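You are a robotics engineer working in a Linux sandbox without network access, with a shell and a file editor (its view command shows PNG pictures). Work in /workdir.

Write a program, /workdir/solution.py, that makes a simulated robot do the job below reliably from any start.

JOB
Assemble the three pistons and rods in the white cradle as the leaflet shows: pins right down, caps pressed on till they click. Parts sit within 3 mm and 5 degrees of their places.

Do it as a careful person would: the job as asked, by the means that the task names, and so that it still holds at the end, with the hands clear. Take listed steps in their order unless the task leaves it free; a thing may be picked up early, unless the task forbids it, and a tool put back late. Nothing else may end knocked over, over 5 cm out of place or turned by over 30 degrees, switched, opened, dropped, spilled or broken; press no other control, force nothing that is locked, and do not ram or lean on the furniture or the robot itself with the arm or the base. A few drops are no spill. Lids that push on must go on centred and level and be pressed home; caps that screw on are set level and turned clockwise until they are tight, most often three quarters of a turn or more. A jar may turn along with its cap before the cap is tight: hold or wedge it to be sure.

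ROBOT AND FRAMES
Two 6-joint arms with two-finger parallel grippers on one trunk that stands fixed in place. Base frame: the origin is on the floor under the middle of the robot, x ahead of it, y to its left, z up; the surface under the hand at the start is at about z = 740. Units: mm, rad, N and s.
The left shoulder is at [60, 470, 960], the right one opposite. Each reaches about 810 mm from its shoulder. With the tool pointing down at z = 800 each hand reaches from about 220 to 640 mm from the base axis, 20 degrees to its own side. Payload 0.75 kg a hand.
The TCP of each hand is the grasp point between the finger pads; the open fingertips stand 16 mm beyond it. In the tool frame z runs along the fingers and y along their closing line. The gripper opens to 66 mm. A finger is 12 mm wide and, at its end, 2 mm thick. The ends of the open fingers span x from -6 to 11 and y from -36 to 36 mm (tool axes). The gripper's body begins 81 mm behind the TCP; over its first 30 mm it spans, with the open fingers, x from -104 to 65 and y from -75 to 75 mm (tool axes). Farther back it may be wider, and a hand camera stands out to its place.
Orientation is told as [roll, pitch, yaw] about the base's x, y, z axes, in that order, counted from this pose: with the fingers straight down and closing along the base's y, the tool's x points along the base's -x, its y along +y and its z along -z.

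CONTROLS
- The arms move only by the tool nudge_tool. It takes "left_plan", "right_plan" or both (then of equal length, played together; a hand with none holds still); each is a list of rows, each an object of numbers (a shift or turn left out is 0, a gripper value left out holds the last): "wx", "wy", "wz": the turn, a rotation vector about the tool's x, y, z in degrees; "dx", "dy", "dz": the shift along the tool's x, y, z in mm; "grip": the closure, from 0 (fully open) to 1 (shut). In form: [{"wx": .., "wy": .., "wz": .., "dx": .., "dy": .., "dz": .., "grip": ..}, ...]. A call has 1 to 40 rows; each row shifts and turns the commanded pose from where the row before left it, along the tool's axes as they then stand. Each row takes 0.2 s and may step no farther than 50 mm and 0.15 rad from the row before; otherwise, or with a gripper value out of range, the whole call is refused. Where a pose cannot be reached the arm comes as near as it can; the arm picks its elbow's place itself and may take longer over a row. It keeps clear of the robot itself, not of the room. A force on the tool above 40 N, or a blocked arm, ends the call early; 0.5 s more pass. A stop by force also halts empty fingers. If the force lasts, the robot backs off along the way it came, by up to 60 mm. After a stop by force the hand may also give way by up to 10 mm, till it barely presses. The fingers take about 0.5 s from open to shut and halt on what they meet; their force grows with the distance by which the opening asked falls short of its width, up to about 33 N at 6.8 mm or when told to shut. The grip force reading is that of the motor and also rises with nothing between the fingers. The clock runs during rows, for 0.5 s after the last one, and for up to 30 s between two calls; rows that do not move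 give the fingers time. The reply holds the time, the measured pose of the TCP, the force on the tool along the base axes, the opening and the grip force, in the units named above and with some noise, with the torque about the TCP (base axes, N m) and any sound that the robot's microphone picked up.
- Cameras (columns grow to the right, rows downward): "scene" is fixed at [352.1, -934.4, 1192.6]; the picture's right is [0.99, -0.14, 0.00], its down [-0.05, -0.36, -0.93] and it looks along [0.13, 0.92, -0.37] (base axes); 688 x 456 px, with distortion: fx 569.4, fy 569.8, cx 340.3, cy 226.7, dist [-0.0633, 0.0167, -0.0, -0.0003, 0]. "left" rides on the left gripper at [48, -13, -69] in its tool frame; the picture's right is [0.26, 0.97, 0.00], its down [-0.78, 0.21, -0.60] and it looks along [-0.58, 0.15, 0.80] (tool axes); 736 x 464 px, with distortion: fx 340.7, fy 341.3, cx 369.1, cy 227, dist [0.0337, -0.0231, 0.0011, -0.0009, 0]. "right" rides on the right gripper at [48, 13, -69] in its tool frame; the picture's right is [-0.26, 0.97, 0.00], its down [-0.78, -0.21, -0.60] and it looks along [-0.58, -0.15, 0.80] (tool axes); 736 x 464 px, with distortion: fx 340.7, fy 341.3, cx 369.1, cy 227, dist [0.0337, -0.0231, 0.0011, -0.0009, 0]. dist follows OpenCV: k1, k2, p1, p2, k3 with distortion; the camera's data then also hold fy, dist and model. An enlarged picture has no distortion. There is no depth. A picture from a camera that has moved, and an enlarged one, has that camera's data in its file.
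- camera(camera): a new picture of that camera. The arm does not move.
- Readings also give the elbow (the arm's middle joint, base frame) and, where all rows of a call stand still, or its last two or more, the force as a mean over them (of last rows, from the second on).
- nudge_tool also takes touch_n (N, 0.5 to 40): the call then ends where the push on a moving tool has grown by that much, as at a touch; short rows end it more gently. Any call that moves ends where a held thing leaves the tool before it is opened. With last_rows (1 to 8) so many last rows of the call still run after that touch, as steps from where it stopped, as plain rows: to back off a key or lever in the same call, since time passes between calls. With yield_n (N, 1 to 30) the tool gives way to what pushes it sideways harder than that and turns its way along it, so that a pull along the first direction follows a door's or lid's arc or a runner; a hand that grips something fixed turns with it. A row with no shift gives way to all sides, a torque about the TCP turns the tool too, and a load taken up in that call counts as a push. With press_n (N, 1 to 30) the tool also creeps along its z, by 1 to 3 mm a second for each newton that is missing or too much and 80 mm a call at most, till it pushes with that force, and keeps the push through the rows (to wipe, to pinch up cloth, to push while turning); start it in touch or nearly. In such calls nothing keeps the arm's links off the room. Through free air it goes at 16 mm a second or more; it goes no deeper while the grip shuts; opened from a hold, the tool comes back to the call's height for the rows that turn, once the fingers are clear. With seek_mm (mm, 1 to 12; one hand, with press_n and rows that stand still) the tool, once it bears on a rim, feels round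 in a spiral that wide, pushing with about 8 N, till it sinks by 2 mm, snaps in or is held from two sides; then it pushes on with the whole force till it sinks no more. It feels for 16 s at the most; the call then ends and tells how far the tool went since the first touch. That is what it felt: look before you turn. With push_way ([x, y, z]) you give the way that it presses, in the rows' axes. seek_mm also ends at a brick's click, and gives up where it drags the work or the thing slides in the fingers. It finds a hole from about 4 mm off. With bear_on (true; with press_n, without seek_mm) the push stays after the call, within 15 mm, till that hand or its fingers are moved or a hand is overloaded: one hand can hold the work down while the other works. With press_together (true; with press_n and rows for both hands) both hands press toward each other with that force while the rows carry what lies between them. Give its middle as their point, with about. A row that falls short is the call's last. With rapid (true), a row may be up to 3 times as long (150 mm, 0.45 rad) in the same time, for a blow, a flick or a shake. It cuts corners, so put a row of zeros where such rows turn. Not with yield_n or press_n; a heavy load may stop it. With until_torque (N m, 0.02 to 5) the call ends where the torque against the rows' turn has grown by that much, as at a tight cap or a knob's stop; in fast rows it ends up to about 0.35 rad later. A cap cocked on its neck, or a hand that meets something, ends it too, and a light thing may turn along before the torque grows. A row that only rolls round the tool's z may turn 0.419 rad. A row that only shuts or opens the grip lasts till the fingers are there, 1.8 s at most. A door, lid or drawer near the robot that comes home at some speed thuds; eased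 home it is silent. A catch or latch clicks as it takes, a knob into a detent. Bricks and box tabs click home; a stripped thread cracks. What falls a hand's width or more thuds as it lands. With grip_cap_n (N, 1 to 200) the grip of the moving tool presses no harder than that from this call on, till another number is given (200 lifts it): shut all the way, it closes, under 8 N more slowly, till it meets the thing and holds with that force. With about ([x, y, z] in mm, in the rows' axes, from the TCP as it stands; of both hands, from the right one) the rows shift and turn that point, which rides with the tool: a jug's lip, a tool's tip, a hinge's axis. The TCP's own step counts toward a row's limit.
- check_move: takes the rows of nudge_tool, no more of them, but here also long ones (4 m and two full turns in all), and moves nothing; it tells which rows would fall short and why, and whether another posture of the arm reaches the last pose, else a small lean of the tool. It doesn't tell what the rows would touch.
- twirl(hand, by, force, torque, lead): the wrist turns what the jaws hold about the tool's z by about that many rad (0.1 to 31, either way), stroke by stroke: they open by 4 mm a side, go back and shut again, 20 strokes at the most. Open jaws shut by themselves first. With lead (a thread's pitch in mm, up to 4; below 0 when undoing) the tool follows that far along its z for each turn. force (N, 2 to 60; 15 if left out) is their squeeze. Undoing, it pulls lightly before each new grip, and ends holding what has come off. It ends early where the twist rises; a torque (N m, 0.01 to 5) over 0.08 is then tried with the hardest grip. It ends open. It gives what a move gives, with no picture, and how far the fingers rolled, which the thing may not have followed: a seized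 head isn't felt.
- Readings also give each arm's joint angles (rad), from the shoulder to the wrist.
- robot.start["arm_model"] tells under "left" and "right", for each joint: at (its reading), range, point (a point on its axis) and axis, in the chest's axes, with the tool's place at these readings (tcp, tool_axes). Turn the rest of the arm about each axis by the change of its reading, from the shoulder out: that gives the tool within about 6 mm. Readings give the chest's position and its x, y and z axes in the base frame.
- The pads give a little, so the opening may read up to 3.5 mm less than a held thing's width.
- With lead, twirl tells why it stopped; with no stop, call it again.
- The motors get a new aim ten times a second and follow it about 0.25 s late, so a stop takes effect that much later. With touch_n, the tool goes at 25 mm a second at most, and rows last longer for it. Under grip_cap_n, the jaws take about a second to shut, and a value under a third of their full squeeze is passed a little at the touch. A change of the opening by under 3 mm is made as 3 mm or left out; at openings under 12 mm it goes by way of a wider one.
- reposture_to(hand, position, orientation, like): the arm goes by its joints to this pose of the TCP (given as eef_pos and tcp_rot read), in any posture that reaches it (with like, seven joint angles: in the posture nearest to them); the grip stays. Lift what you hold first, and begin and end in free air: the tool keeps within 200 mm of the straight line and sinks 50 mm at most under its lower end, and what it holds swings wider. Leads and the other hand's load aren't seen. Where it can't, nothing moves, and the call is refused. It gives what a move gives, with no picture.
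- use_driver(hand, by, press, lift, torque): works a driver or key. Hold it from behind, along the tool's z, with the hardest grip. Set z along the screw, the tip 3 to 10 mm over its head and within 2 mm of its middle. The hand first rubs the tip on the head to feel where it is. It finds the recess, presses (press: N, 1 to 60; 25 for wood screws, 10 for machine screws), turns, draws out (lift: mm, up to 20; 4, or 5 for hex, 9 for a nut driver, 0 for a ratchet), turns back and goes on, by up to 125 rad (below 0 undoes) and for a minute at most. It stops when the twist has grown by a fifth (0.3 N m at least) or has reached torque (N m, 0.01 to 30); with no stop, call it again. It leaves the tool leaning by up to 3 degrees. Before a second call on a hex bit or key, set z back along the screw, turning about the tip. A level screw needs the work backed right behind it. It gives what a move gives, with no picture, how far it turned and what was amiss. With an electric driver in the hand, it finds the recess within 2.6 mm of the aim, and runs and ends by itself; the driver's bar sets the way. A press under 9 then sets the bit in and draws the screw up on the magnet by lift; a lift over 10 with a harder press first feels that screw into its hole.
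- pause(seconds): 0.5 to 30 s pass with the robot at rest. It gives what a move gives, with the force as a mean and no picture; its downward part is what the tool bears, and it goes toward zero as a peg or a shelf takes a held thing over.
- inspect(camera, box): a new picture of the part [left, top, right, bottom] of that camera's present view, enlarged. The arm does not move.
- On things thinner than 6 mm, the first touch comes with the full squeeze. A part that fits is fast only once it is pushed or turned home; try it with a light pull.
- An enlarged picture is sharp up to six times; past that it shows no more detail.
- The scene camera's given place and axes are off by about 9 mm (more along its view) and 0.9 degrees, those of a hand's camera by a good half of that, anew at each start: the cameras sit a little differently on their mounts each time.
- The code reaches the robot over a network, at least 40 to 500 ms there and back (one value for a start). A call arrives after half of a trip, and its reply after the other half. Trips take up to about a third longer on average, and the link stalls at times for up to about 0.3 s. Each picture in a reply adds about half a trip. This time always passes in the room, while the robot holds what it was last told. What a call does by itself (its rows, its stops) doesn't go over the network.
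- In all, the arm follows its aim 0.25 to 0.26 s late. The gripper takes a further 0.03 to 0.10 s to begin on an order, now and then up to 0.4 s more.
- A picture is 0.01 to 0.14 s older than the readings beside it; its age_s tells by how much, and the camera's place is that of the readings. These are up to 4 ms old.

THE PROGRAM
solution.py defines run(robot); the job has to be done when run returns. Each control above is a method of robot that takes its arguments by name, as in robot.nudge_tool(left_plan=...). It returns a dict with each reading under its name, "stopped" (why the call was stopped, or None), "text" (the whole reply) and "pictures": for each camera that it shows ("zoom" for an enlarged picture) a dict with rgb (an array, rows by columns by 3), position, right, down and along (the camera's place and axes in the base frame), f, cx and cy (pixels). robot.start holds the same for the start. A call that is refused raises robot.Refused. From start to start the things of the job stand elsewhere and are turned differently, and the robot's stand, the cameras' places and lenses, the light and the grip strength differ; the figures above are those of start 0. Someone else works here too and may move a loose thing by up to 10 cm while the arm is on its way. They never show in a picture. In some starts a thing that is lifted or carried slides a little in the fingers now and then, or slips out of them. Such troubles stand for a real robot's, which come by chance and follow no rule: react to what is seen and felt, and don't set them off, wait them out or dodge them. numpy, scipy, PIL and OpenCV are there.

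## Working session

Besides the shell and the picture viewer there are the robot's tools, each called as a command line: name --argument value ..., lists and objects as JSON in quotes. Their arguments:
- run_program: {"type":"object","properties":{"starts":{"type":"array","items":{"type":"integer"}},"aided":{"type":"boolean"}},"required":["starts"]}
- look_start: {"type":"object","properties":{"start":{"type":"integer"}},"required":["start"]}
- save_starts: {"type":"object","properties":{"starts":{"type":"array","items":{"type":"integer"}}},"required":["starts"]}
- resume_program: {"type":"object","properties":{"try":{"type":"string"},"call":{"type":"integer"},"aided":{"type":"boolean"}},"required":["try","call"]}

Start 0 reads:
t: 0.0
left_eef_pos: [434.4, 390.2, 1003.2]
left_tcp_rot: [0.006, 0.021, -0.002]
left_ft_force: [0.8, 0.0, 0.2]
left_torque: [0.0, 0.01, 0.0]
left_gripper_width: 66.0
left_grip_force: 0.0
left_joint angles: [0.211, 0.106, 0.0, 1.628, 0.0, 1.429, 0.208]
left_elbow: [148.8, 450.9, 1252.0]
right_eef_pos: [348.4, -39.2, 956.9]
right_tcp_rot: [-0.019, 0.014, 0.009]
right_ft_force: [-0.2, 1.3, -0.2]
right_torque: [-0.01, 0.03, 0.0]
right_gripper_width: 66.0
right_grip_force: 0.0
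right_joint angles: [0.981, 0.623, 0.0, 0.988, 0.002, 1.555, 0.972]
right_elbow: [184.8, -284.0, 1169.1]
chest position: [-0.2, 0.0, 959.9]
chest axes: [[1.0, 0.0001, 0.0], [-0.0001, 1.0, 0.0], [0.0, 0.0, 1.0]]
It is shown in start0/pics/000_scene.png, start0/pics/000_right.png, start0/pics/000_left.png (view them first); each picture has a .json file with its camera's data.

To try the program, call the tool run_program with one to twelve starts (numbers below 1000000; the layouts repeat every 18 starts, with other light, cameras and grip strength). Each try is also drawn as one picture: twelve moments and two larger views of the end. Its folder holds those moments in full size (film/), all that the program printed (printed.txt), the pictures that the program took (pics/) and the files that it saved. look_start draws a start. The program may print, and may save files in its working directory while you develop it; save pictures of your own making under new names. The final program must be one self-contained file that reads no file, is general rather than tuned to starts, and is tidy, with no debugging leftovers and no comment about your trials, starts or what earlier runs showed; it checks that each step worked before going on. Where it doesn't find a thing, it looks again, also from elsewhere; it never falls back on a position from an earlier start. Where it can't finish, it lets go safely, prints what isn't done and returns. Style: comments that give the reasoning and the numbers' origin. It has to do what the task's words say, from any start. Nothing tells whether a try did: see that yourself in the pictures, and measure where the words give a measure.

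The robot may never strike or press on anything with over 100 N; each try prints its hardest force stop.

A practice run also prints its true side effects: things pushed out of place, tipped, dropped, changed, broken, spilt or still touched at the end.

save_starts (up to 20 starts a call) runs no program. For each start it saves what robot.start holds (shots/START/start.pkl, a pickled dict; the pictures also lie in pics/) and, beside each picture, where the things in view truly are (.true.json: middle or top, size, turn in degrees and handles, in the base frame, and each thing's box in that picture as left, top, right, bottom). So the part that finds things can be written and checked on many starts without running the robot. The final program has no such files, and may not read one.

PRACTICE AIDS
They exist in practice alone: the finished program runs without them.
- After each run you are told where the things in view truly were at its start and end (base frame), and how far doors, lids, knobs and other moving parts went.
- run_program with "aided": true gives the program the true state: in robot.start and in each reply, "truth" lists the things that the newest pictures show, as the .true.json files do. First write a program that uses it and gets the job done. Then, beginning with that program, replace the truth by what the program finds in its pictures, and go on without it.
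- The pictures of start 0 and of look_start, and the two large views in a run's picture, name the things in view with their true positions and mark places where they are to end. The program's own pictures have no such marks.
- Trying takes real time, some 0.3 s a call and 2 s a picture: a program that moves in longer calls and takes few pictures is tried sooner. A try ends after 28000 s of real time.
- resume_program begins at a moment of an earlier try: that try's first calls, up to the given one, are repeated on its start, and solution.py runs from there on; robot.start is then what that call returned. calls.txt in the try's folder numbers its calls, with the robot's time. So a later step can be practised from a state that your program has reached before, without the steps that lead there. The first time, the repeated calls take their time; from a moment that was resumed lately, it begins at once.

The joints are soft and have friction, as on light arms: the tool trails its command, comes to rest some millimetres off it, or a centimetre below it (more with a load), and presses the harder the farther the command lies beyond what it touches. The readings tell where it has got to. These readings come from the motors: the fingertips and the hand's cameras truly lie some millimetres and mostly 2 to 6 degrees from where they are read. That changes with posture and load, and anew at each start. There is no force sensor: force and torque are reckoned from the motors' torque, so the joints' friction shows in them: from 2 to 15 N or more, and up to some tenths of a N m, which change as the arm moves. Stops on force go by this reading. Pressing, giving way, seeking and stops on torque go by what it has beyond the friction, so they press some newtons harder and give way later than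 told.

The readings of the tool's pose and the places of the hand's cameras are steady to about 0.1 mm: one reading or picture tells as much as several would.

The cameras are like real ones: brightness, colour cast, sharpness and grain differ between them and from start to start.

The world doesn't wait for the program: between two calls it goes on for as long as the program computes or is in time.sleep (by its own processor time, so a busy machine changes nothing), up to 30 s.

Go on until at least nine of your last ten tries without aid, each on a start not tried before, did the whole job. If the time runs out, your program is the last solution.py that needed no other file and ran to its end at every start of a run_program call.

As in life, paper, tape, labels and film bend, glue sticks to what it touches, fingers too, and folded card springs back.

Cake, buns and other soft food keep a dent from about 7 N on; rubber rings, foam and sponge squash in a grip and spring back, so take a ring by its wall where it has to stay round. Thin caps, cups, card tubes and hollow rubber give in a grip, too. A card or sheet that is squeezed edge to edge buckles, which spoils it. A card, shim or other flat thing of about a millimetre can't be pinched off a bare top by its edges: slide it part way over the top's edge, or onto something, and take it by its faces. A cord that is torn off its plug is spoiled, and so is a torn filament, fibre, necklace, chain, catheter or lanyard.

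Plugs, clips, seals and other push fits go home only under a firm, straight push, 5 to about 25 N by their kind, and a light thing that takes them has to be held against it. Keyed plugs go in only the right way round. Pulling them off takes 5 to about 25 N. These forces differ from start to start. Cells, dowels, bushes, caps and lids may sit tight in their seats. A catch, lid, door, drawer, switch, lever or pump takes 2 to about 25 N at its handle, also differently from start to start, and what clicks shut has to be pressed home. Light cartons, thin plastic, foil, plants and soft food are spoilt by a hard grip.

```bash
cd /workdir; ls -laR . | head -50; for f in start0/pics/*.json; do echo $f; cat $f; echo; done; nproc; free -g; python3 -V
```

```text
.:
total 16
drwxr-xr-x  4 agent agent 4096 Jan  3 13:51 .
drwxr-xr-x 22 root  root  4096 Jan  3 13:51 ..
drwxr-xr-x  2 agent agent 4096 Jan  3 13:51 pics
drwxr-xr-x  3 agent agent 4096 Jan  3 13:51 start0

./pics:
total 8
drwxr-xr-x 2 agent agent 4096 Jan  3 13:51 .
drwxr-xr-x 4 agent agent 4096 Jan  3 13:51 ..

./start0:
total 12
drwxr-xr-x 3 agent agent 4096 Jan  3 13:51 .
drwxr-xr-x 4 agent agent 4096 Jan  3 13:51 ..
drwxr-xr-x 2 agent agent 4096 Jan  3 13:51 pics

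./start0/pics:
total 1468
drwxr-xr-x 2 agent agent   4096 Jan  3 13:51 .
drwxr-xr-x 3 agent agent   4096 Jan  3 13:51 ..
-rw-r--r-- 1 agent agent    275 Jan  1  1970 000_left.json
-rw-r--r-- 1 agent agent 496079 Jan  1  1970 000_left.png
-rw-r--r-- 1 agent agent    277 Jan  1  1970 000_right.json
-rw-r--r-- 1 agent agent 469997 Jan  1  1970 000_right.png
-rw-r--r-- 1 agent agent    272 Jan  1  1970 000_scene.json
-rw-r--r-- 1 agent agent 510176 Jan  1  1970 000_scene.png
start0/pics/000_left.json
{"position": [388.1, 377.2, 1073.0], "right": [-0.2557, 0.9667, 0.0104], "down": [0.7882, 0.2022, 0.5812], "along": [0.5598, 0.1567, -0.8136], "f": 340.7, "cx": 369.1, "cy": 227.0, "fy": 341.3, "dist": [0.0337, -0.0231, 0.0011, -0.0009, 0], "model": "radial", "age_s": 0.048}
start0/pics/000_right.json
{"position": [301.3, -25.9, 1025.9], "right": [0.2468, 0.9688, -0.0231], "down": [0.7868, -0.1864, 0.5883], "along": [0.5657, -0.1634, -0.8083], "f": 340.7, "cx": 369.1, "cy": 227.0, "fy": 341.3, "dist": [0.0337, -0.0231, 0.0011, -0.0009, 0], "model": "radial", "age_s": 0.049}
start0/pics/000_scene.json
{"position": [352.1, -934.4, 1192.6], "right": [0.9908, -0.1352, 0.0], "down": [-0.0497, -0.3643, -0.93], "along": [0.1257, 0.9214, -0.3677], "f": 569.4, "cx": 340.3, "cy": 226.7, "fy": 569.8, "dist": [-0.0633, 0.0167, -0.0, -0.0003, 0], "model": "radial", "age_s": 0.089}
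2
               total        used        free      shared  buff/cache   available
Mem:               3           0           3           0           0           3
Swap:              0           0           0
Python 3.13.15
```

View /workdir/start0/pics/000_scene.png

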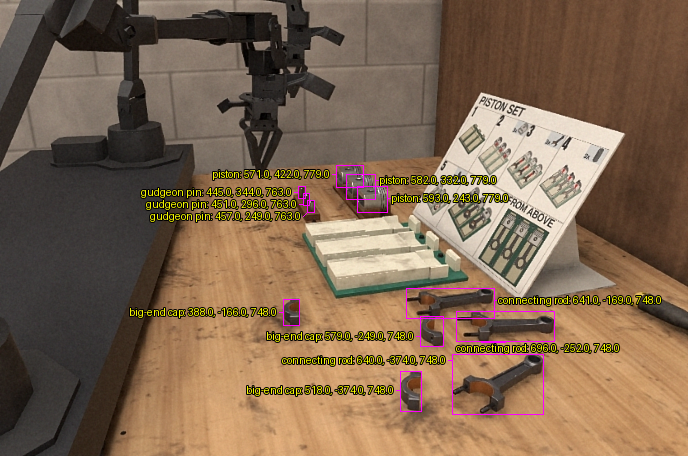

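View /workdir/start0/pics/000_right.png

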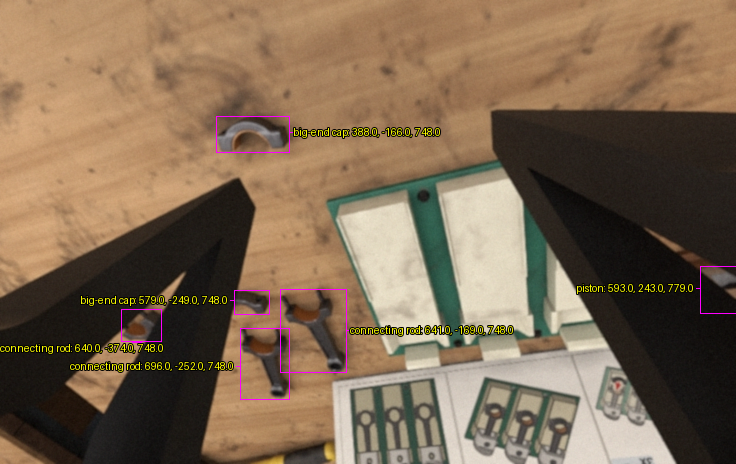

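View /workdir/start0/pics/000_left.png

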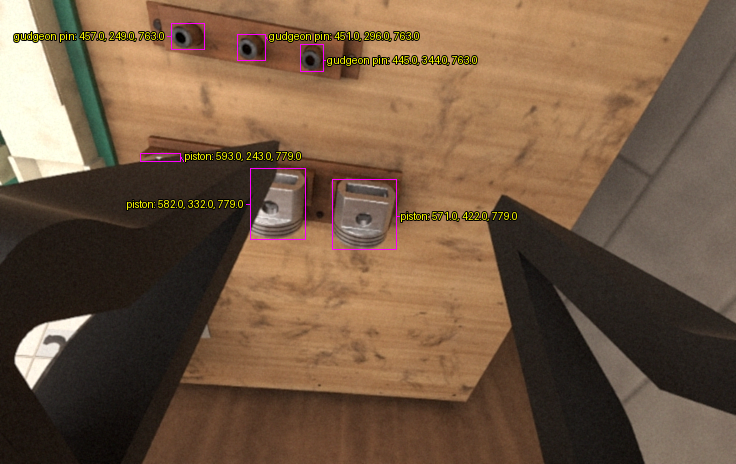

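save_starts --starts '[0,1,2,3,4,5,6,7,8,9,10,11,12,13,14,15,16,17]'

```text
shots/0: start.pkl, pics/000_scene.true.json, pics/000_right.true.json, pics/000_left.true.json
shots/1: start.pkl, pics/000_scene.true.json, pics/000_right.true.json, pics/000_left.true.json
shots/2: start.pkl, pics/000_scene.true.json, pics/000_right.true.json, pics/000_left.true.json
shots/3: start.pkl, pics/000_scene.true.json, pics/000_right.true.json, pics/000_left.true.json
shots/4: start.pkl, pics/000_scene.true.json, pics/000_right.true.json, pics/000_left.true.json
shots/5: start.pkl, pics/000_scene.true.json, pics/000_right.true.json, pics/000_left.true.json
shots/6: start.pkl, pics/000_scene.true.json, pics/000_right.true.json, pics/000_left.true.json
shots/7: start.pkl, pics/000_scene.true.json, pics/000_right.true.json, pics/000_left.true.json
shots/8: start.pkl, pics/000_scene.true.json, pics/000_right.true.json, pics/000_left.true.json
shots/9: start.pkl, pics/000_scene.true.json, pics/000_right.true.json, pics/000_left.true.json
shots/10: start.pkl, pics/000_scene.true.json, pics/000_right.true.json, pics/000_left.true.json
shots/11: start.pkl, pics/000_scene.true.json, pics/000_right.true.json, pics/000_left.true.json
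shots/12: start.pkl, pics/000_scene.true.json, pics/000_right.true.json, pics/000_left.true.json
shots/13: start.pkl, pics/000_scene.true.json, pics/000_right.true.json, pics/000_left.true.json
shots/14: start.pkl, pics/000_scene.true.json, pics/000_right.true.json, pics/000_left.true.json
shots/15: start.pkl, pics/000_scene.true.json, pics/000_right.true.json, pics/000_left.true.json
shots/16: start.pkl, pics/000_scene.true.json, pics/000_right.true.json, pics/000_left.true.json
shots/17: start.pkl, pics/000_scene.true.json, pics/000_right.true.json, pics/000_left.true.json
```

look_start --start 1

```text
t: 0.0
left_eef_pos: [366.4, 201.4, 1013.3]
left_tcp_rot: [0.016, 0.016, -0.003]
left_ft_force: [-0.1, 0.2, 0.3]
left_torque: [-0.04, 0.02, -0.01]
left_gripper_width: 66.0
left_grip_force: 0.0
left_joint angles: [0.721, 0.185, 0.0, 1.491, 0.0, 1.489, 0.716]
left_elbow: [145.1, 394.9, 1244.2]
right_eef_pos: [345.9, -60.7, 1019.6]
right_tcp_rot: [-0.019, 0.017, 0.009]
right_ft_force: [0.1, -0.3, 0.0]
right_torque: [-0.02, 0.0, 0.03]
right_gripper_width: 66.0
right_grip_force: 0.1
right_joint angles: [0.96, 0.545, 0.0, 0.915, 0.003, 1.709, 0.951]
right_elbow: [177.9, -301.0, 1185.9]
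chest position: [-0.0, -0.1, 959.9]
chest axes: [[1.0, 0.0, 0.0], [0.0, 1.0, 0.0], [0.0, 0.0, 1.0]]
pictures: runs/002_start1/pics/000_scene.png, runs/002_start1/pics/000_right.png, runs/002_start1/pics/000_left.png
```

```bash
cd /workdir; ls -R shots/0 runs; for f in shots/0/pics/*.true.json; do echo $f; cat $f; echo; done; python3 -c "
import pickle
d=pickle.load(open('shots/0/start.pkl','rb'))
for k,v in d.items():
    if k!='pictures': print(k,repr(v))
for k,v in d['pictures'].items():
    print(k,{a:(b if a!='rgb' else b.shape) for a,b in v.items()})
"; pip list 2>/dev/null
```

```text
runs:
002_start1

runs/002_start1:
pics

runs/002_start1/pics:
000_left.json
000_left.png
000_right.json
000_right.png
000_scene.json
000_scene.png

shots/0:
pics
start.pkl

shots/0/pics:
000_left.json
000_left.png
000_left.true.json
000_right.json
000_right.png
000_right.true.json
000_scene.json
000_scene.png
000_scene.true.json
shots/0/pics/000_left.true.json
{"time_s": 0.0, "things": [{"name": "piston", "centre": [571.0, 422.0, 779.0], "size": [58.0, 52.0, 58.0], "yaw": -83.0, "tilt": 0, "foot_top_z": [750.0, 808.0], "box": [332, 179, 396, 249]}, {"name": "connecting rod", "centre": [641.0, -169.0, 748.0], "size": [55.0, 17.0, 138.0], "yaw": -83.0, "tilt": 90, "foot_top_z": [740.0, 757.0]}, {"name": "gudgeon pin", "centre": [445.0, 344.0, 763.0], "size": [15.0, 15.0, 38.0], "yaw": -83.0, "tilt": 0, "foot_top_z": [744.0, 781.0], "box": [300, 44, 323, 71]}, {"name": "piston", "centre": [582.0, 332.0, 779.0], "size": [58.0, 52.0, 58.0], "yaw": -83.0, "tilt": 0, "foot_top_z": [750.0, 808.0], "box": [250, 168, 305, 239]}, {"name": "connecting rod", "centre": [696.0, -252.0, 748.0], "size": [55.0, 17.0, 138.0], "yaw": -97.0, "tilt": 90, "foot_top_z": [740.0, 757.0]}, {"name": "gudgeon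 pin", "centre": [451.0, 296.0, 763.0], "size": [15.0, 15.0, 38.0], "yaw": -83.0, "tilt": 0, "foot_top_z": [744.0, 781.0], "box": [237, 34, 265, 60]}, {"name": "piston", "centre": [593.0, 243.0, 779.0], "size": [58.0, 52.0, 58.0], "yaw": -83.0, "tilt": 0, "foot_top_z": [750.0, 808.0], "box": [140, 153, 180, 161]}, {"name": "connecting rod", "centre": [640.0, -374.0, 748.0], "size": [55.0, 17.0, 138.0], "yaw": -62.0, "tilt": 90, "foot_top_z": [740.0, 757.0]}, {"name": "gudgeon pin", "centre": [457.0, 249.0, 763.0], "size": [15.0, 15.0, 38.0], "yaw": -83.0, "tilt": 0, "foot_top_z": [744.0, 781.0], "box": [171, 23, 204, 49]}, {"name": "big-end cap", "centre": [388.0, -166.0, 748.0], "size": [55.0, 17.0, 23.0], "yaw": -94.0, "tilt": 90, "foot_top_z": [740.0, 757.0]}, {"name": "big-end cap", "centre": [579.0, -249.0, 748.0], "size": [55.0, 17.0, 23.0], "yaw": -90.0, "tilt": 90, "foot_top_z": [740.0, 757.0]}, {"name": "big-end cap", "centre": [518.0, -374.0, 748.0], "size": [55.0, 17.0, 23.0], "yaw": -107.0, "tilt": 90, "foot_top_z": [740.0, 757.0]}]}
shots/0/pics/000_right.true.json
{"time_s": 0.0, "things": [{"name": "piston", "centre": [571.0, 422.0, 779.0], "size": [58.0, 52.0, 58.0], "yaw": -83.0, "tilt": 0, "foot_top_z": [750.0, 808.0]}, {"name": "connecting rod", "centre": [641.0, -169.0, 748.0], "size": [55.0, 17.0, 138.0], "yaw": -83.0, "tilt": 90, "foot_top_z": [740.0, 757.0], "box": [280, 289, 346, 372]}, {"name": "gudgeon pin", "centre": [445.0, 344.0, 763.0], "size": [15.0, 15.0, 38.0], "yaw": -83.0, "tilt": 0, "foot_top_z": [744.0, 781.0]}, {"name": "piston", "centre": [582.0, 332.0, 779.0], "size": [58.0, 52.0, 58.0], "yaw": -83.0, "tilt": 0, "foot_top_z": [750.0, 808.0]}, {"name": "connecting rod", "centre": [696.0, -252.0, 748.0], "size": [55.0, 17.0, 138.0],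 "yaw": -97.0, "tilt": 90, "foot_top_z": [740.0, 757.0], "box": [240, 328, 289, 399]}, {"name": "gudgeon pin", "centre": [451.0, 296.0, 763.0], "size": [15.0, 15.0, 38.0], "yaw": -83.0, "tilt": 0, "foot_top_z": [744.0, 781.0]}, {"name": "piston", "centre": [593.0, 243.0, 779.0], "size": [58.0, 52.0, 58.0], "yaw": -83.0, "tilt": 0, "foot_top_z": [750.0, 808.0], "box": [700, 266, 754, 313]}, {"name": "connecting rod", "centre": [640.0, -374.0, 748.0], "size": [55.0, 17.0, 138.0], "yaw": -62.0, "tilt": 90, "foot_top_z": [740.0, 757.0], "box": [121, 309, 161, 341]}, {"name": "gudgeon pin", "centre": [457.0, 249.0, 763.0], "size": [15.0, 15.0, 38.0], "yaw": -83.0, "tilt": 0, "foot_top_z": [744.0, 781.0]}, {"name": "big-end cap", "centre": [388.0, -166.0, 748.0], "size": [55.0, 17.0, 23.0], "yaw": -94.0, "tilt": 90, "foot_top_z": [740.0, 757.0], "box": [216, 116, 289, 152]}, {"name": "big-end cap", "centre": [579.0, -249.0, 748.0], "size": [55.0, 17.0, 23.0], "yaw": -90.0, "tilt": 90, "foot_top_z": [740.0, 757.0], "box": [234, 290, 269, 314]}, {"name": "big-end cap", "centre": [518.0, -374.0, 748.0], "size": [55.0, 17.0, 23.0], "yaw": -107.0, "tilt": 90, "foot_top_z": [740.0, 757.0]}]}
shots/0/pics/000_scene.true.json
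{"time_s": 0.0, "things": [{"name": "piston", "centre": [571.0, 422.0, 779.0], "size": [58.0, 52.0, 58.0], "yaw": -83.0, "tilt": 0, "foot_top_z": [750.0, 808.0], "box": [336, 165, 363, 187]}, {"name": "connecting rod", "centre": [641.0, -169.0, 748.0], "size": [55.0, 17.0, 138.0], "yaw": -83.0, "tilt": 90, "foot_top_z": [740.0, 757.0], "box": [406, 288, 494, 318]}, {"name": "gudgeon pin", "centre": [445.0, 344.0, 763.0], "size": [15.0, 15.0, 38.0], "yaw": -83.0, "tilt": 0, "foot_top_z": [744.0, 781.0], "box": [298, 186, 305, 198]}, {"name": "piston", "centre": [582.0, 332.0, 779.0], "size": [58.0, 52.0, 58.0], "yaw": -83.0, "tilt": 0, "foot_top_z": [750.0, 808.0], "box": [346, 174, 375, 199]}, {"name": "connecting rod", "centre": [696.0, -252.0, 748.0], "size": [55.0, 17.0, 138.0], "yaw": -97.0, "tilt": 90, "foot_top_z": [740.0, 757.0], "box": [456, 311, 554, 341]}, {"name": "gudgeon pin", "centre": [451.0, 296.0, 763.0], "size": [15.0, 15.0, 38.0], "yaw": -83.0, "tilt": 0, "foot_top_z": [744.0, 781.0], "box": [303, 193, 309, 205]}, {"name": "piston", "centre": [593.0, 243.0, 779.0], "size": [58.0, 52.0, 58.0], "yaw": -83.0, "tilt": 0, "foot_top_z": [750.0, 808.0], "box": [357, 186, 387, 212]}, {"name": "connecting rod", "centre": [640.0, -374.0, 748.0], "size": [55.0, 17.0, 138.0], "yaw": -62.0, "tilt": 90, "foot_top_z": [740.0, 757.0], "box": [452, 354, 543, 414]}, {"name": "gudgeon pin", "centre": [457.0, 249.0, 763.0], "size": [15.0, 15.0, 38.0], "yaw": -83.0, "tilt": 0, "foot_top_z": [744.0, 781.0], "box": [307, 200, 314, 212]}, {"name": "big-end cap", "centre": [388.0, -166.0, 748.0], "size": [55.0, 17.0, 23.0], "yaw": -94.0, "tilt": 90, "foot_top_z": [740.0, 757.0], "box": [283, 299, 299, 325]}, {"name": "big-end cap", "centre": [579.0, -249.0, 748.0], "size": [55.0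, 17.0, 23.0], "yaw": -90.0, "tilt": 90, "foot_top_z": [740.0, 757.0], "box": [420, 316, 443, 346]}, {"name": "big-end cap", "centre": [518.0, -374.0, 748.0], "size": [55.0, 17.0, 23.0], "yaw": -107.0, "tilt": 90, "foot_top_z": [740.0, 757.0], "box": [400, 371, 421, 411]}]}
stopped None
text 't: 0.0\nleft_eef_pos: [434.4, 390.2, 1003.2]\nleft_tcp_rot: [0.006, 0.021, -0.002]\nleft_ft_force: [0.8, 0.0, 0.2]\nleft_torque: [0.0, 0.01, 0.0]\nleft_gripper_width: 66.0\nleft_grip_force: 0.0\nleft_joint angles: [0.211, 0.106, 0.0, 1.628, 0.0, 1.429, 0.208]\nleft_elbow: [148.8, 450.9, 1252.0]\nright_eef_pos: [348.4, -39.2, 956.9]\nright_tcp_rot: [-0.019, 0.014, 0.009]\nright_ft_force: [-0.2, 1.3, -0.2]\nright_torque: [-0.01, 0.03, 0.0]\nright_gripper_width: 66.0\nright_grip_force: 0.0\nright_joint angles: [0.981, 0.623, 0.0, 0.988, 0.002, 1.555, 0.972]\nright_elbow: [184.8, -284.0, 1169.1]\nchest position: [-0.2, 0.0, 959.9]\nchest axes: [[1.0, 0.0001, 0.0], [-0.0001, 1.0, 0.0], [0.0, 0.0, 1.0]]'
t 0.0
left_eef_pos [434.4, 390.2, 1003.2]
left_tcp_rot [0.006, 0.021, -0.002]
left_ft_force [0.8, 0.0, 0.2]
left_torque [0.0, 0.01, 0.0]
left_gripper_width 66.0
left_grip_force 0.0
left_joint angles [0.211, 0.106, 0.0, 1.628, 0.0, 1.429, 0.208]
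left_elbow [148.8, 450.9, 1252.0]
right_eef_pos [348.4, -39.2, 956.9]
right_tcp_rot [-0.019, 0.014, 0.009]
right_ft_force [-0.2, 1.3, -0.2]
right_torque [-0.01, 0.03, 0.0]
right_gripper_width 66.0
right_grip_force 0.0
right_joint angles [0.981, 0.623, 0.0, 0.988, 0.002, 1.555, 0.972]
right_elbow [184.8, -284.0, 1169.1]
chest position [-0.2, 0.0, 959.9]
chest axes [[1.0, 0.0001, 0.0], [-0.0001, 1.0, 0.0], [0.0, 0.0, 1.0]]
arm_model {'left': {'at': [0.21049, 0.10681, 0.0, 1.62769, -0.0007, 1.42873, 0.20839], 'range': [[-3.05433, 3.05433], [-1.81514, 1.22173], [0.0, 0.0], [0.03491, 3.10669], [-3.05433, 3.05433], [-1.8326, 2.19911], [-3.05433, 3.05433]], 'point': [[60.0, 470.0, -48.0], [60.0, 470.0, 0.0], [60.0, 470.0, 0.0], [149.2, 450.9, 291.9], [342.1, 409.7, 259.3], [438.6, 389.1, 243.0], [436.4, 389.6, 138.3]], 'axis': [[0.0, 0.0, -1.0], [0.209, 0.9779, 0.0], [0.0, 0.0, 0.0], [0.209, 0.9779, 0.0], [-0.9648, 0.2062, 0.163], [0.2091, 0.9779, 0.0006], [0.0211, -0.0052, 0.9998]], 'slides': [False, False, False, False, False, False, False], 'tcp': [434.5, 390.1, 43.3], 'tool_axes': [[-0.9998, 0.0014, 0.0203], [0.0015, 1.0, 0.0051], [-0.0203, 0.0052, -0.9998]]}, 'right': {'at': [0.98018, 0.62378, 0.0, 0.98821, 0.00192, 1.55456, 0.97128], 'range': [[-3.05433, 3.05433], [-1.81514, 1.22173], [0.0, 0.0], [0.03491, 3.10669], [-3.05433, 3.05433], [-1.8326, 2.19911], [-3.05433, 3.05433]], 'point': [[60.0, -470.0, -48.1], [60.0, -470.0, 0.0], [60.0, -470.0, 0.0], [184.5, -284.3, 208.7], [295.8, -118.3, 200.5], [351.4, -35.3, 196.3], [349.8, -37.4, 91.6]], 'axis': [[0.0, 0.0, 1.0], [-0.8306, 0.5569, 0.0], [0.0, 0.0, 0.0], [-0.8306, 0.5569, 0.0], [0.5564, 0.8299, -0.0412], [-0.8306, 0.5569, 0.0018], [-0.0154, -0.0197, -0.9997]], 'slides': [False, False, False, False, False, False, False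], 'tcp': [348.4, -39.3, -3.3], 'tool_axes': [[-0.9999, -0.0079, 0.0148], [-0.0082, 0.9998, -0.0196], [-0.0146, -0.0197, -0.9997]]}}
scene {'position': array([ 352.1, -934.4, 1192.6]), 'right': array([ 0.9908, -0.1352,  0.    ]), 'down': array([-0.0497, -0.3643, -0.93  ]), 'along': array([ 0.1257,  0.9214, -0.3677]), 'f': 569.4, 'cx': 340.3, 'cy': 226.7, 'fy': 569.8, 'dist': array([-0.0633,  0.0167, -0.    , -0.0003,  0.    ]), 'model': 'radial', 'age_s': 0.089, 'rgb': (456, 688, 3)}
right {'position': array([ 301.3,  -25.9, 1025.9]), 'right': array([ 0.2468,  0.9688, -0.0231]), 'down': array([ 0.7868, -0.1864,  0.5883]), 'along': array([ 0.5657, -0.1634, -0.8083]), 'f': 340.7, 'cx': 369.1, 'cy': 227.0, 'fy': 341.3, 'dist': array([ 0.0337, -0.0231,  0.0011, -0.0009,  0.    ]), 'model': 'radial', 'age_s': 0.049, 'rgb': (464, 736, 3)}
left {'position': array([ 388.1,  377.2, 1073. ]), 'right': array([-0.2557,  0.9667,  0.0104]), 'down': array([0.7882, 0.2022, 0.5812]), 'along': array([ 0.5598,  0.1567, -0.8136]), 'f': 340.7, 'cx': 369.1, 'cy': 227.0, 'fy': 341.3, 'dist': array([ 0.0337, -0.0231,  0.0011, -0.0009,  0.    ]), 'model': 'radial', 'age_s': 0.048, 'rgb': (464, 736, 3)}
```

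View /workdir/runs/002_start1/pics/000_scene.png

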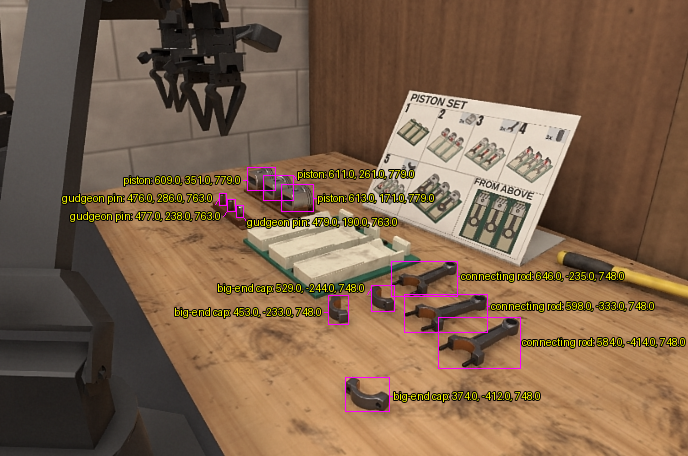

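```bash
cd /workdir; mkdir -p viz; cat > mont.py <<'E'
import sys,cv2,numpy as np
def mont(files,cols,scale,out,labels=None):
    ims=[]
    for i,f in enumerate(files):
        im=cv2.imread(f) if isinstance(f,str) else f
        im=cv2.resize(im,None,fx=scale,fy=scale,interpolation=cv2.INTER_AREA if scale<1 else cv2.INTER_CUBIC)
        if labels: cv2.putText(im,str(labels[i]),(4,16),0,0.5,(0,255,255),1)
        ims.append(im)
    h=max(i.shape[0] for i in ims);w=max(i.shape[1] for i in ims)
    rows=(len(ims)+cols-1)//cols
    M=np.zeros((rows*h,cols*w,3),np.uint8)
    for i,im in enumerate(ims):
        M[i//cols*h:i//cols*h+im.shape[0],i%cols*w:i%cols*w+im.shape[1]]=im
    cv2.imwrite(out,M)
if __name__=='__main__':
    mont(sys.argv[4:],int(sys.argv[2]),float(sys.argv[3]),sys.argv[1],[f.split('/')[-1] for f in sys.argv[4:]])
E
python3 -c "
from mont import *
mont([f'shots/{i}/pics/000_scene.png' for i in range(9)],3,0.85,'viz/m1.png',list(range(9)))
mont([f'shots/{i}/pics/000_scene.png' for i in range(9,18)],3,0.85,'viz/m2.png',list(range(9,18)))
import json,pickle
for i in range(18):
    t=json.load(open(f'shots/{i}/pics/000_scene.true.json'))['things']
    d=pickle.load(open(f'shots/{i}/start.pkl','rb'))
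    print(i,'L',d['left_eef_pos'],'R',d['right_eef_pos'],'cam',d['pictures']['scene']['position'], d['chest position'])
    for n in ['piston','gudgeon pin','connecting rod','big-end cap']:
        print('   ',n[:6],[ (*[int(v) for v in x['centre']],int(x['yaw'])) for x in t if x['name']==n], set(tuple(x['size']) for x in t if x['name']==n))
    o=[x for x in t if x['name'] not in ['piston','gudgeon pin','connecting rod','big-end cap']]
    if o: print(o)
"
```

```text
0 L [434.4, 390.2, 1003.2] R [348.4, -39.2, 956.9] cam [ 352.1 -934.4 1192.6] [-0.2, 0.0, 959.9]
    piston [(571, 422, 779, -83), (582, 332, 779, -83), (593, 243, 779, -83)] {(58.0, 52.0, 58.0)}
    gudgeo [(445, 344, 763, -83), (451, 296, 763, -83), (457, 249, 763, -83)] {(15.0, 15.0, 38.0)}
    connec [(641, -169, 748, -83), (696, -252, 748, -97), (640, -374, 748, -62)] {(55.0, 17.0, 138.0)}
    big-en [(388, -166, 748, -94), (579, -249, 748, -90), (518, -374, 748, -107)] {(55.0, 17.0, 23.0)}
1 L [366.4, 201.4, 1013.3] R [345.9, -60.7, 1019.6] cam [  76.2 -794.3 1160.7] [-0.0, -0.1, 959.9]
    piston [(609, 351, 779, -89), (611, 261, 779, -89), (613, 171, 779, -89)] {(58.0, 52.0, 58.0)}
    gudgeo [(476, 286, 763, -89), (477, 238, 763, -89), (479, 190, 763, -89)] {(15.0, 15.0, 38.0)}
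    connec [(646, -235, 748, -85), (598, -333, 748, -97), (584, -414, 748, -89)] {(55.0, 17.0, 138.0)}
    big-en [(453, -233, 748, -110), (529, -244, 748, -100), (374, -412, 748, -72)] {(55.0, 17.0, 23.0)}
2 L [447.1, 282.2, 990.3] R [345.1, -65.3, 956.5] cam [ -11.6 -839.8 1244.2] [0.1, 0.0, 959.9]
    piston [(603, 352, 779, -88), (607, 262, 779, -88), (610, 172, 779, -88)] {(58.0, 52.0, 58.0)}
    gudgeo [(472, 286, 763, -88), (473, 238, 763, -88), (475, 190, 763, -88)] {(15.0, 15.0, 38.0)}
    connec [(605, -254, 748, -88), (659, -333, 748, -79), (696, -438, 748, -106)] {(55.0, 17.0, 138.0)}
    big-en [(430, -273, 748, -82), (376, -311, 748, -72), (546, -431, 748, -92)] {(55.0, 17.0, 23.0)}
3 L [340.1, 243.8, 1025.6] R [345.0, -65.0, 956.9] cam [ 173.3 -893.1 1274.4] [0.3, 0.0, 960.0]
    piston [(580, 373, 779, -86), (587, 283, 779, -86), (594, 193, 779, -86)] {(58.0, 52.0, 58.0)}
    gudgeo [(452, 301, 763, -86), (455, 253, 763, -86), (459, 205, 763, -86)] {(15.0, 15.0, 38.0)}
    connec [(625, -225, 748, -92), (678, -309, 748, -85), (671, -435, 748, -83)] {(55.0, 17.0, 138.0)}
    big-en [(474, -212, 748, -97), (411, -297, 748, -93), (531, -323, 748, -67)] {(55.0, 17.0, 23.0)}
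4 L [467.8, 340.8, 994.4] R [285.9, -33.4, 1053.6] cam [ 530.4 -943.7 1285.9] [-0.1, -0.2, 960.0]
    piston [(594, 374, 779, -85), (601, 284, 779, -85), (609, 194, 779, -85)] {(58.0, 52.0, 58.0)}
    gudgeo [(465, 301, 763, -85), (469, 253, 763, -85), (473, 205, 763, -85)] {(15.0, 15.0, 38.0)}
    connec [(689, -226, 748, -84), (634, -316, 748, -90), (665, -447, 748, -89)] {(55.0, 17.0, 138.0)}
    big-en [(400, -168, 748, -108), (515, -319, 748, -51), (459, -318, 748, -83)] {(55.0, 17.0, 23.0)}
5 L [346.6, 303.5, 1043.0] R [285.5, -35.3, 1040.8] cam [  344.7 -1249.   1460.5] [-0.1, 0.1, 960.1]
    piston [(596, 361, 779, -88), (599, 271, 779, -88), (603, 182, 779, -88)] {(58.0, 52.0, 58.0)}
    gudgeo [(464, 294, 763, -88), (466, 246, 763, -88), (468, 198, 763, -88)] {(15.0, 15.0, 38.0)}
    connec [(596, -248, 748, -83), (643, -334, 748, -85), (664, -430, 748, -81)] {(55.0, 17.0, 138.0)}
    big-en [(392, -117, 748, -100), (524, -364, 748, -89), (393, -335, 748, -73)] {(55.0, 17.0, 23.0)}
6 L [415.2, 375.7, 1011.5] R [282.6, -54.9, 1071.2] cam [ 301.3 -932.6 1149. ] [-0.1, -0.1, 959.9]
    piston [(576, 402, 779, -84), (586, 312, 779, -84), (595, 223, 779, -84)] {(58.0, 52.0, 58.0)}
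    gudgeo [(450, 326, 763, -84), (455, 278, 763, -84), (460, 230, 763, -84)] {(15.0, 15.0, 38.0)}
    connec [(643, -179, 748, -81), (676, -282, 748, -79), (698, -376, 748, -82)] {(55.0, 17.0, 138.0)}
    big-en [(440, -172, 748, -56), (504, -207, 748, -63), (397, -329, 748, -44)] {(55.0, 17.0, 23.0)}
7 L [391.3, 331.9, 980.5] R [350.4, -20.3, 999.5] cam [ 223.9 -981.  1079. ] [-0.1, 0.0, 959.8]
    piston [(579, 385, 779, -86), (586, 295, 779, -86), (593, 206, 779, -86)] {(58.0, 52.0, 58.0)}
    gudgeo [(451, 313, 763, -86), (454, 265, 763, -86), (458, 218, 763, -86)] {(15.0, 15.0, 38.0)}
    connec [(602, -220, 748, -83), (606, -307, 748, -77), (602, -438, 748, -112)] {(55.0, 17.0, 138.0)}
    big-en [(373, -192, 748, -90), (485, -303, 748, -95), (407, -377, 748, -48)] {(55.0, 17.0, 23.0)}
8 L [338.2, 245.5, 1034.6] R [346.1, -57.8, 979.7] cam [-348.9  388.6 1103.4] [0.1, -0.0, 959.9]
    piston [(603, 362, 779, -87), (607, 272, 779, -87), (612, 182, 779, -87)] {(58.0, 52.0, 58.0)}
    gudgeo [(472, 293, 763, -87), (474, 245, 763, -87), (477, 197, 763, -87)] {(15.0, 15.0, 38.0)}
    connec [(692, -226, 748, -79), (625, -326, 748, -95), (649, -444, 748, -94)] {(55.0, 17.0, 138.0)}
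    big-en [(392, -126, 748, -50), (488, -249, 748, -49), (394, -352, 748, -55)] {(55.0, 17.0, 23.0)}
9 L [372.6, 319.2, 989.9] R [348.4, -36.8, 957.0] cam [  74.2 -793.8 1192.7] [0.1, 0.1, 959.9]
    piston [(566, 402, 779, -84), (576, 312, 779, -84), (586, 223, 779, -84)] {(58.0, 52.0, 58.0)}
    gudgeo [(440, 325, 763, -84), (445, 277, 763, -84), (451, 230, 763, -84)] {(15.0, 15.0, 38.0)}
    connec [(662, -183, 748, -69), (655, -287, 748, -82), (619, -420, 748, -85)] {(55.0, 17.0, 138.0)}
    big-en [(543, -232, 748, -85), (414, -194, 748, -111), (466, -374, 748, -117)] {(55.0, 17.0, 23.0)}
10 L [365.8, 284.3, 1007.1] R [344.8, -70.8, 990.9] cam [  -67.6 -1160.5  1321.3] [-0.1, 0.0, 959.9]
    piston [(578, 402, 779, -84), (587, 313, 779, -84), (595, 223, 779, -84)] {(58.0, 52.0, 58.0)}
    gudgeo [(451, 328, 763, -84), (455, 280, 763, -84), (460, 232, 763, -84)] {(15.0, 15.0, 38.0)}
    connec [(607, -187, 748, -84), (676, -263, 748, -75), (633, -403, 748, -120)] {(55.0, 17.0, 138.0)}
    big-en [(394, -94, 748, -74), (437, -275, 748, -59), (501, -288, 748, -55)] {(55.0, 17.0, 23.0)}
11 L [443.2, 318.4, 982.0] R [347.4, -51.9, 956.8] cam [  48.7 -866.6 1085.1] [0.2, 0.0, 959.9]
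    piston [(627, 345, 779, -90), (626, 255, 779, -90), (625, 165, 779, -90)] {(58.0, 52.0, 58.0)}
    gudgeo [(492, 285, 763, -90), (492, 237, 763, -90), (491, 189, 763, -90)] {(15.0, 15.0, 38.0)}
    connec [(674, -246, 748, -80), (595, -347, 748, -87), (583, -432, 748, -87)] {(55.0, 17.0, 138.0)}
    big-en [(411, -244, 748, -78), (418, -360, 748, -67), (468, -465, 748, -71)] {(55.0, 17.0, 23.0)}
12 L [396.2, 340.3, 1041.3] R [344.9, -65.8, 956.8] cam [ 342.  -908.  1091.8] [0.2, 0.2, 960.0]
    piston [(585, 408, 779, -85), (592, 318, 779, -85), (600, 228, 779, -85)] {(58.0, 52.0, 58.0)}
    gudgeo [(457, 334, 763, -85), (461, 287, 763, -85), (465, 239, 763, -85)] {(15.0, 15.0, 38.0)}
    connec [(662, -161, 748, -82), (684, -266, 748, -108), (645, -391, 748, -105)] {(55.0, 17.0, 138.0)}
    big-en [(553, -199, 748, -68), (474, -304, 748, -76), (523, -299, 748, -91)] {(55.0, 17.0, 23.0)}
13 L [344.6, 237.1, 1068.9] R [280.5, -64.7, 1083.7] cam [ -11.3 -873.9 1167.1] [-0.0, 0.1, 959.9]
    piston [(612, 366, 779, -89), (614, 276, 779, -89), (616, 186, 779, -89)] {(58.0, 52.0, 58.0)}
    gudgeo [(479, 301, 763, -89), (480, 253, 763, -89), (482, 205, 763, -89)] {(15.0, 15.0, 38.0)}
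    connec [(597, -229, 748, -85), (676, -323, 748, -86), (614, -449, 748, -99)] {(55.0, 17.0, 138.0)}
    big-en [(381, -124, 748, -127), (488, -273, 748, -97), (543, -319, 748, -93)] {(55.0, 17.0, 23.0)}
14 L [381.4, 304.6, 1004.1] R [281.2, -62.6, 1047.0] cam [ -27.4 -784.8 1313.4] [-0.1, 0.1, 959.9]
    piston [(583, 379, 779, -85), (590, 290, 779, -85), (598, 200, 779, -85)] {(58.0, 52.0, 58.0)}
    gudgeo [(455, 306, 763, -85), (459, 259, 763, -85), (463, 211, 763, -85)] {(15.0, 15.0, 38.0)}
    connec [(632, -219, 748, -97), (676, -319, 748, -86), (656, -439, 748, -78)] {(55.0, 17.0, 138.0)}
    big-en [(383, -195, 748, -83), (424, -272, 748, -101), (503, -342, 748, -53)] {(55.0, 17.0, 23.0)}
15 L [348.7, 231.0, 1060.8] R [281.5, -62.7, 1075.1] cam [  -8.7 -727.9 1199.3] [0.0, 0.0, 959.9]
    piston [(585, 372, 779, -87), (590, 282, 779, -87), (595, 192, 779, -87)] {(58.0, 52.0, 58.0)}
    gudgeo [(454, 303, 763, -87), (457, 255, 763, -87), (460, 207, 763, -87)] {(15.0, 15.0, 38.0)}
    connec [(609, -229, 748, -96), (593, -315, 748, -87), (629, -399, 748, -89)] {(55.0, 17.0, 138.0)}
    big-en [(495, -245, 748, -89), (415, -222, 748, -101), (429, -345, 748, -93)] {(55.0, 17.0, 23.0)}
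16 L [397.7, 345.3, 1019.6] R [344.7, -69.6, 981.7] cam [  33.8 -848.2 1207.1] [-0.1, -0.1, 959.9]
    piston [(618, 362, 779, -90), (619, 272, 779, -90), (620, 182, 779, -90)] {(58.0, 52.0, 58.0)}
    gudgeo [(485, 298, 763, -90), (485, 250, 763, -90), (486, 202, 763, -90)] {(15.0, 15.0, 38.0)}
    connec [(669, -225, 748, -82), (593, -320, 748, -90), (638, -424, 748, -95)] {(55.0, 17.0, 138.0)}
    big-en [(343, -102, 748, -122), (402, -197, 748, -113), (477, -424, 748, -107)] {(55.0, 17.0, 23.0)}
17 L [342.3, 240.2, 1062.8] R [335.4, -109.0, 1030.5] cam [ 134.8 -967.  1207.3] [0.0, -0.3, 960.1]
    piston [(608, 349, 779, -90), (608, 259, 779, -90), (608, 169, 779, -90)] {(58.0, 52.0, 58.0)}
    gudgeo [(474, 287, 763, -90), (474, 239, 763, -90), (474, 191, 763, -90)] {(15.0, 15.0, 38.0)}
    connec [(641, -240, 748, -71), (594, -349, 748, -84), (693, -456, 748, -79)] {(55.0, 17.0, 138.0)}
    big-en [(388, -219, 748, -63), (462, -297, 748, -117), (387, -372, 748, -81)] {(55.0, 17.0, 23.0)}
```

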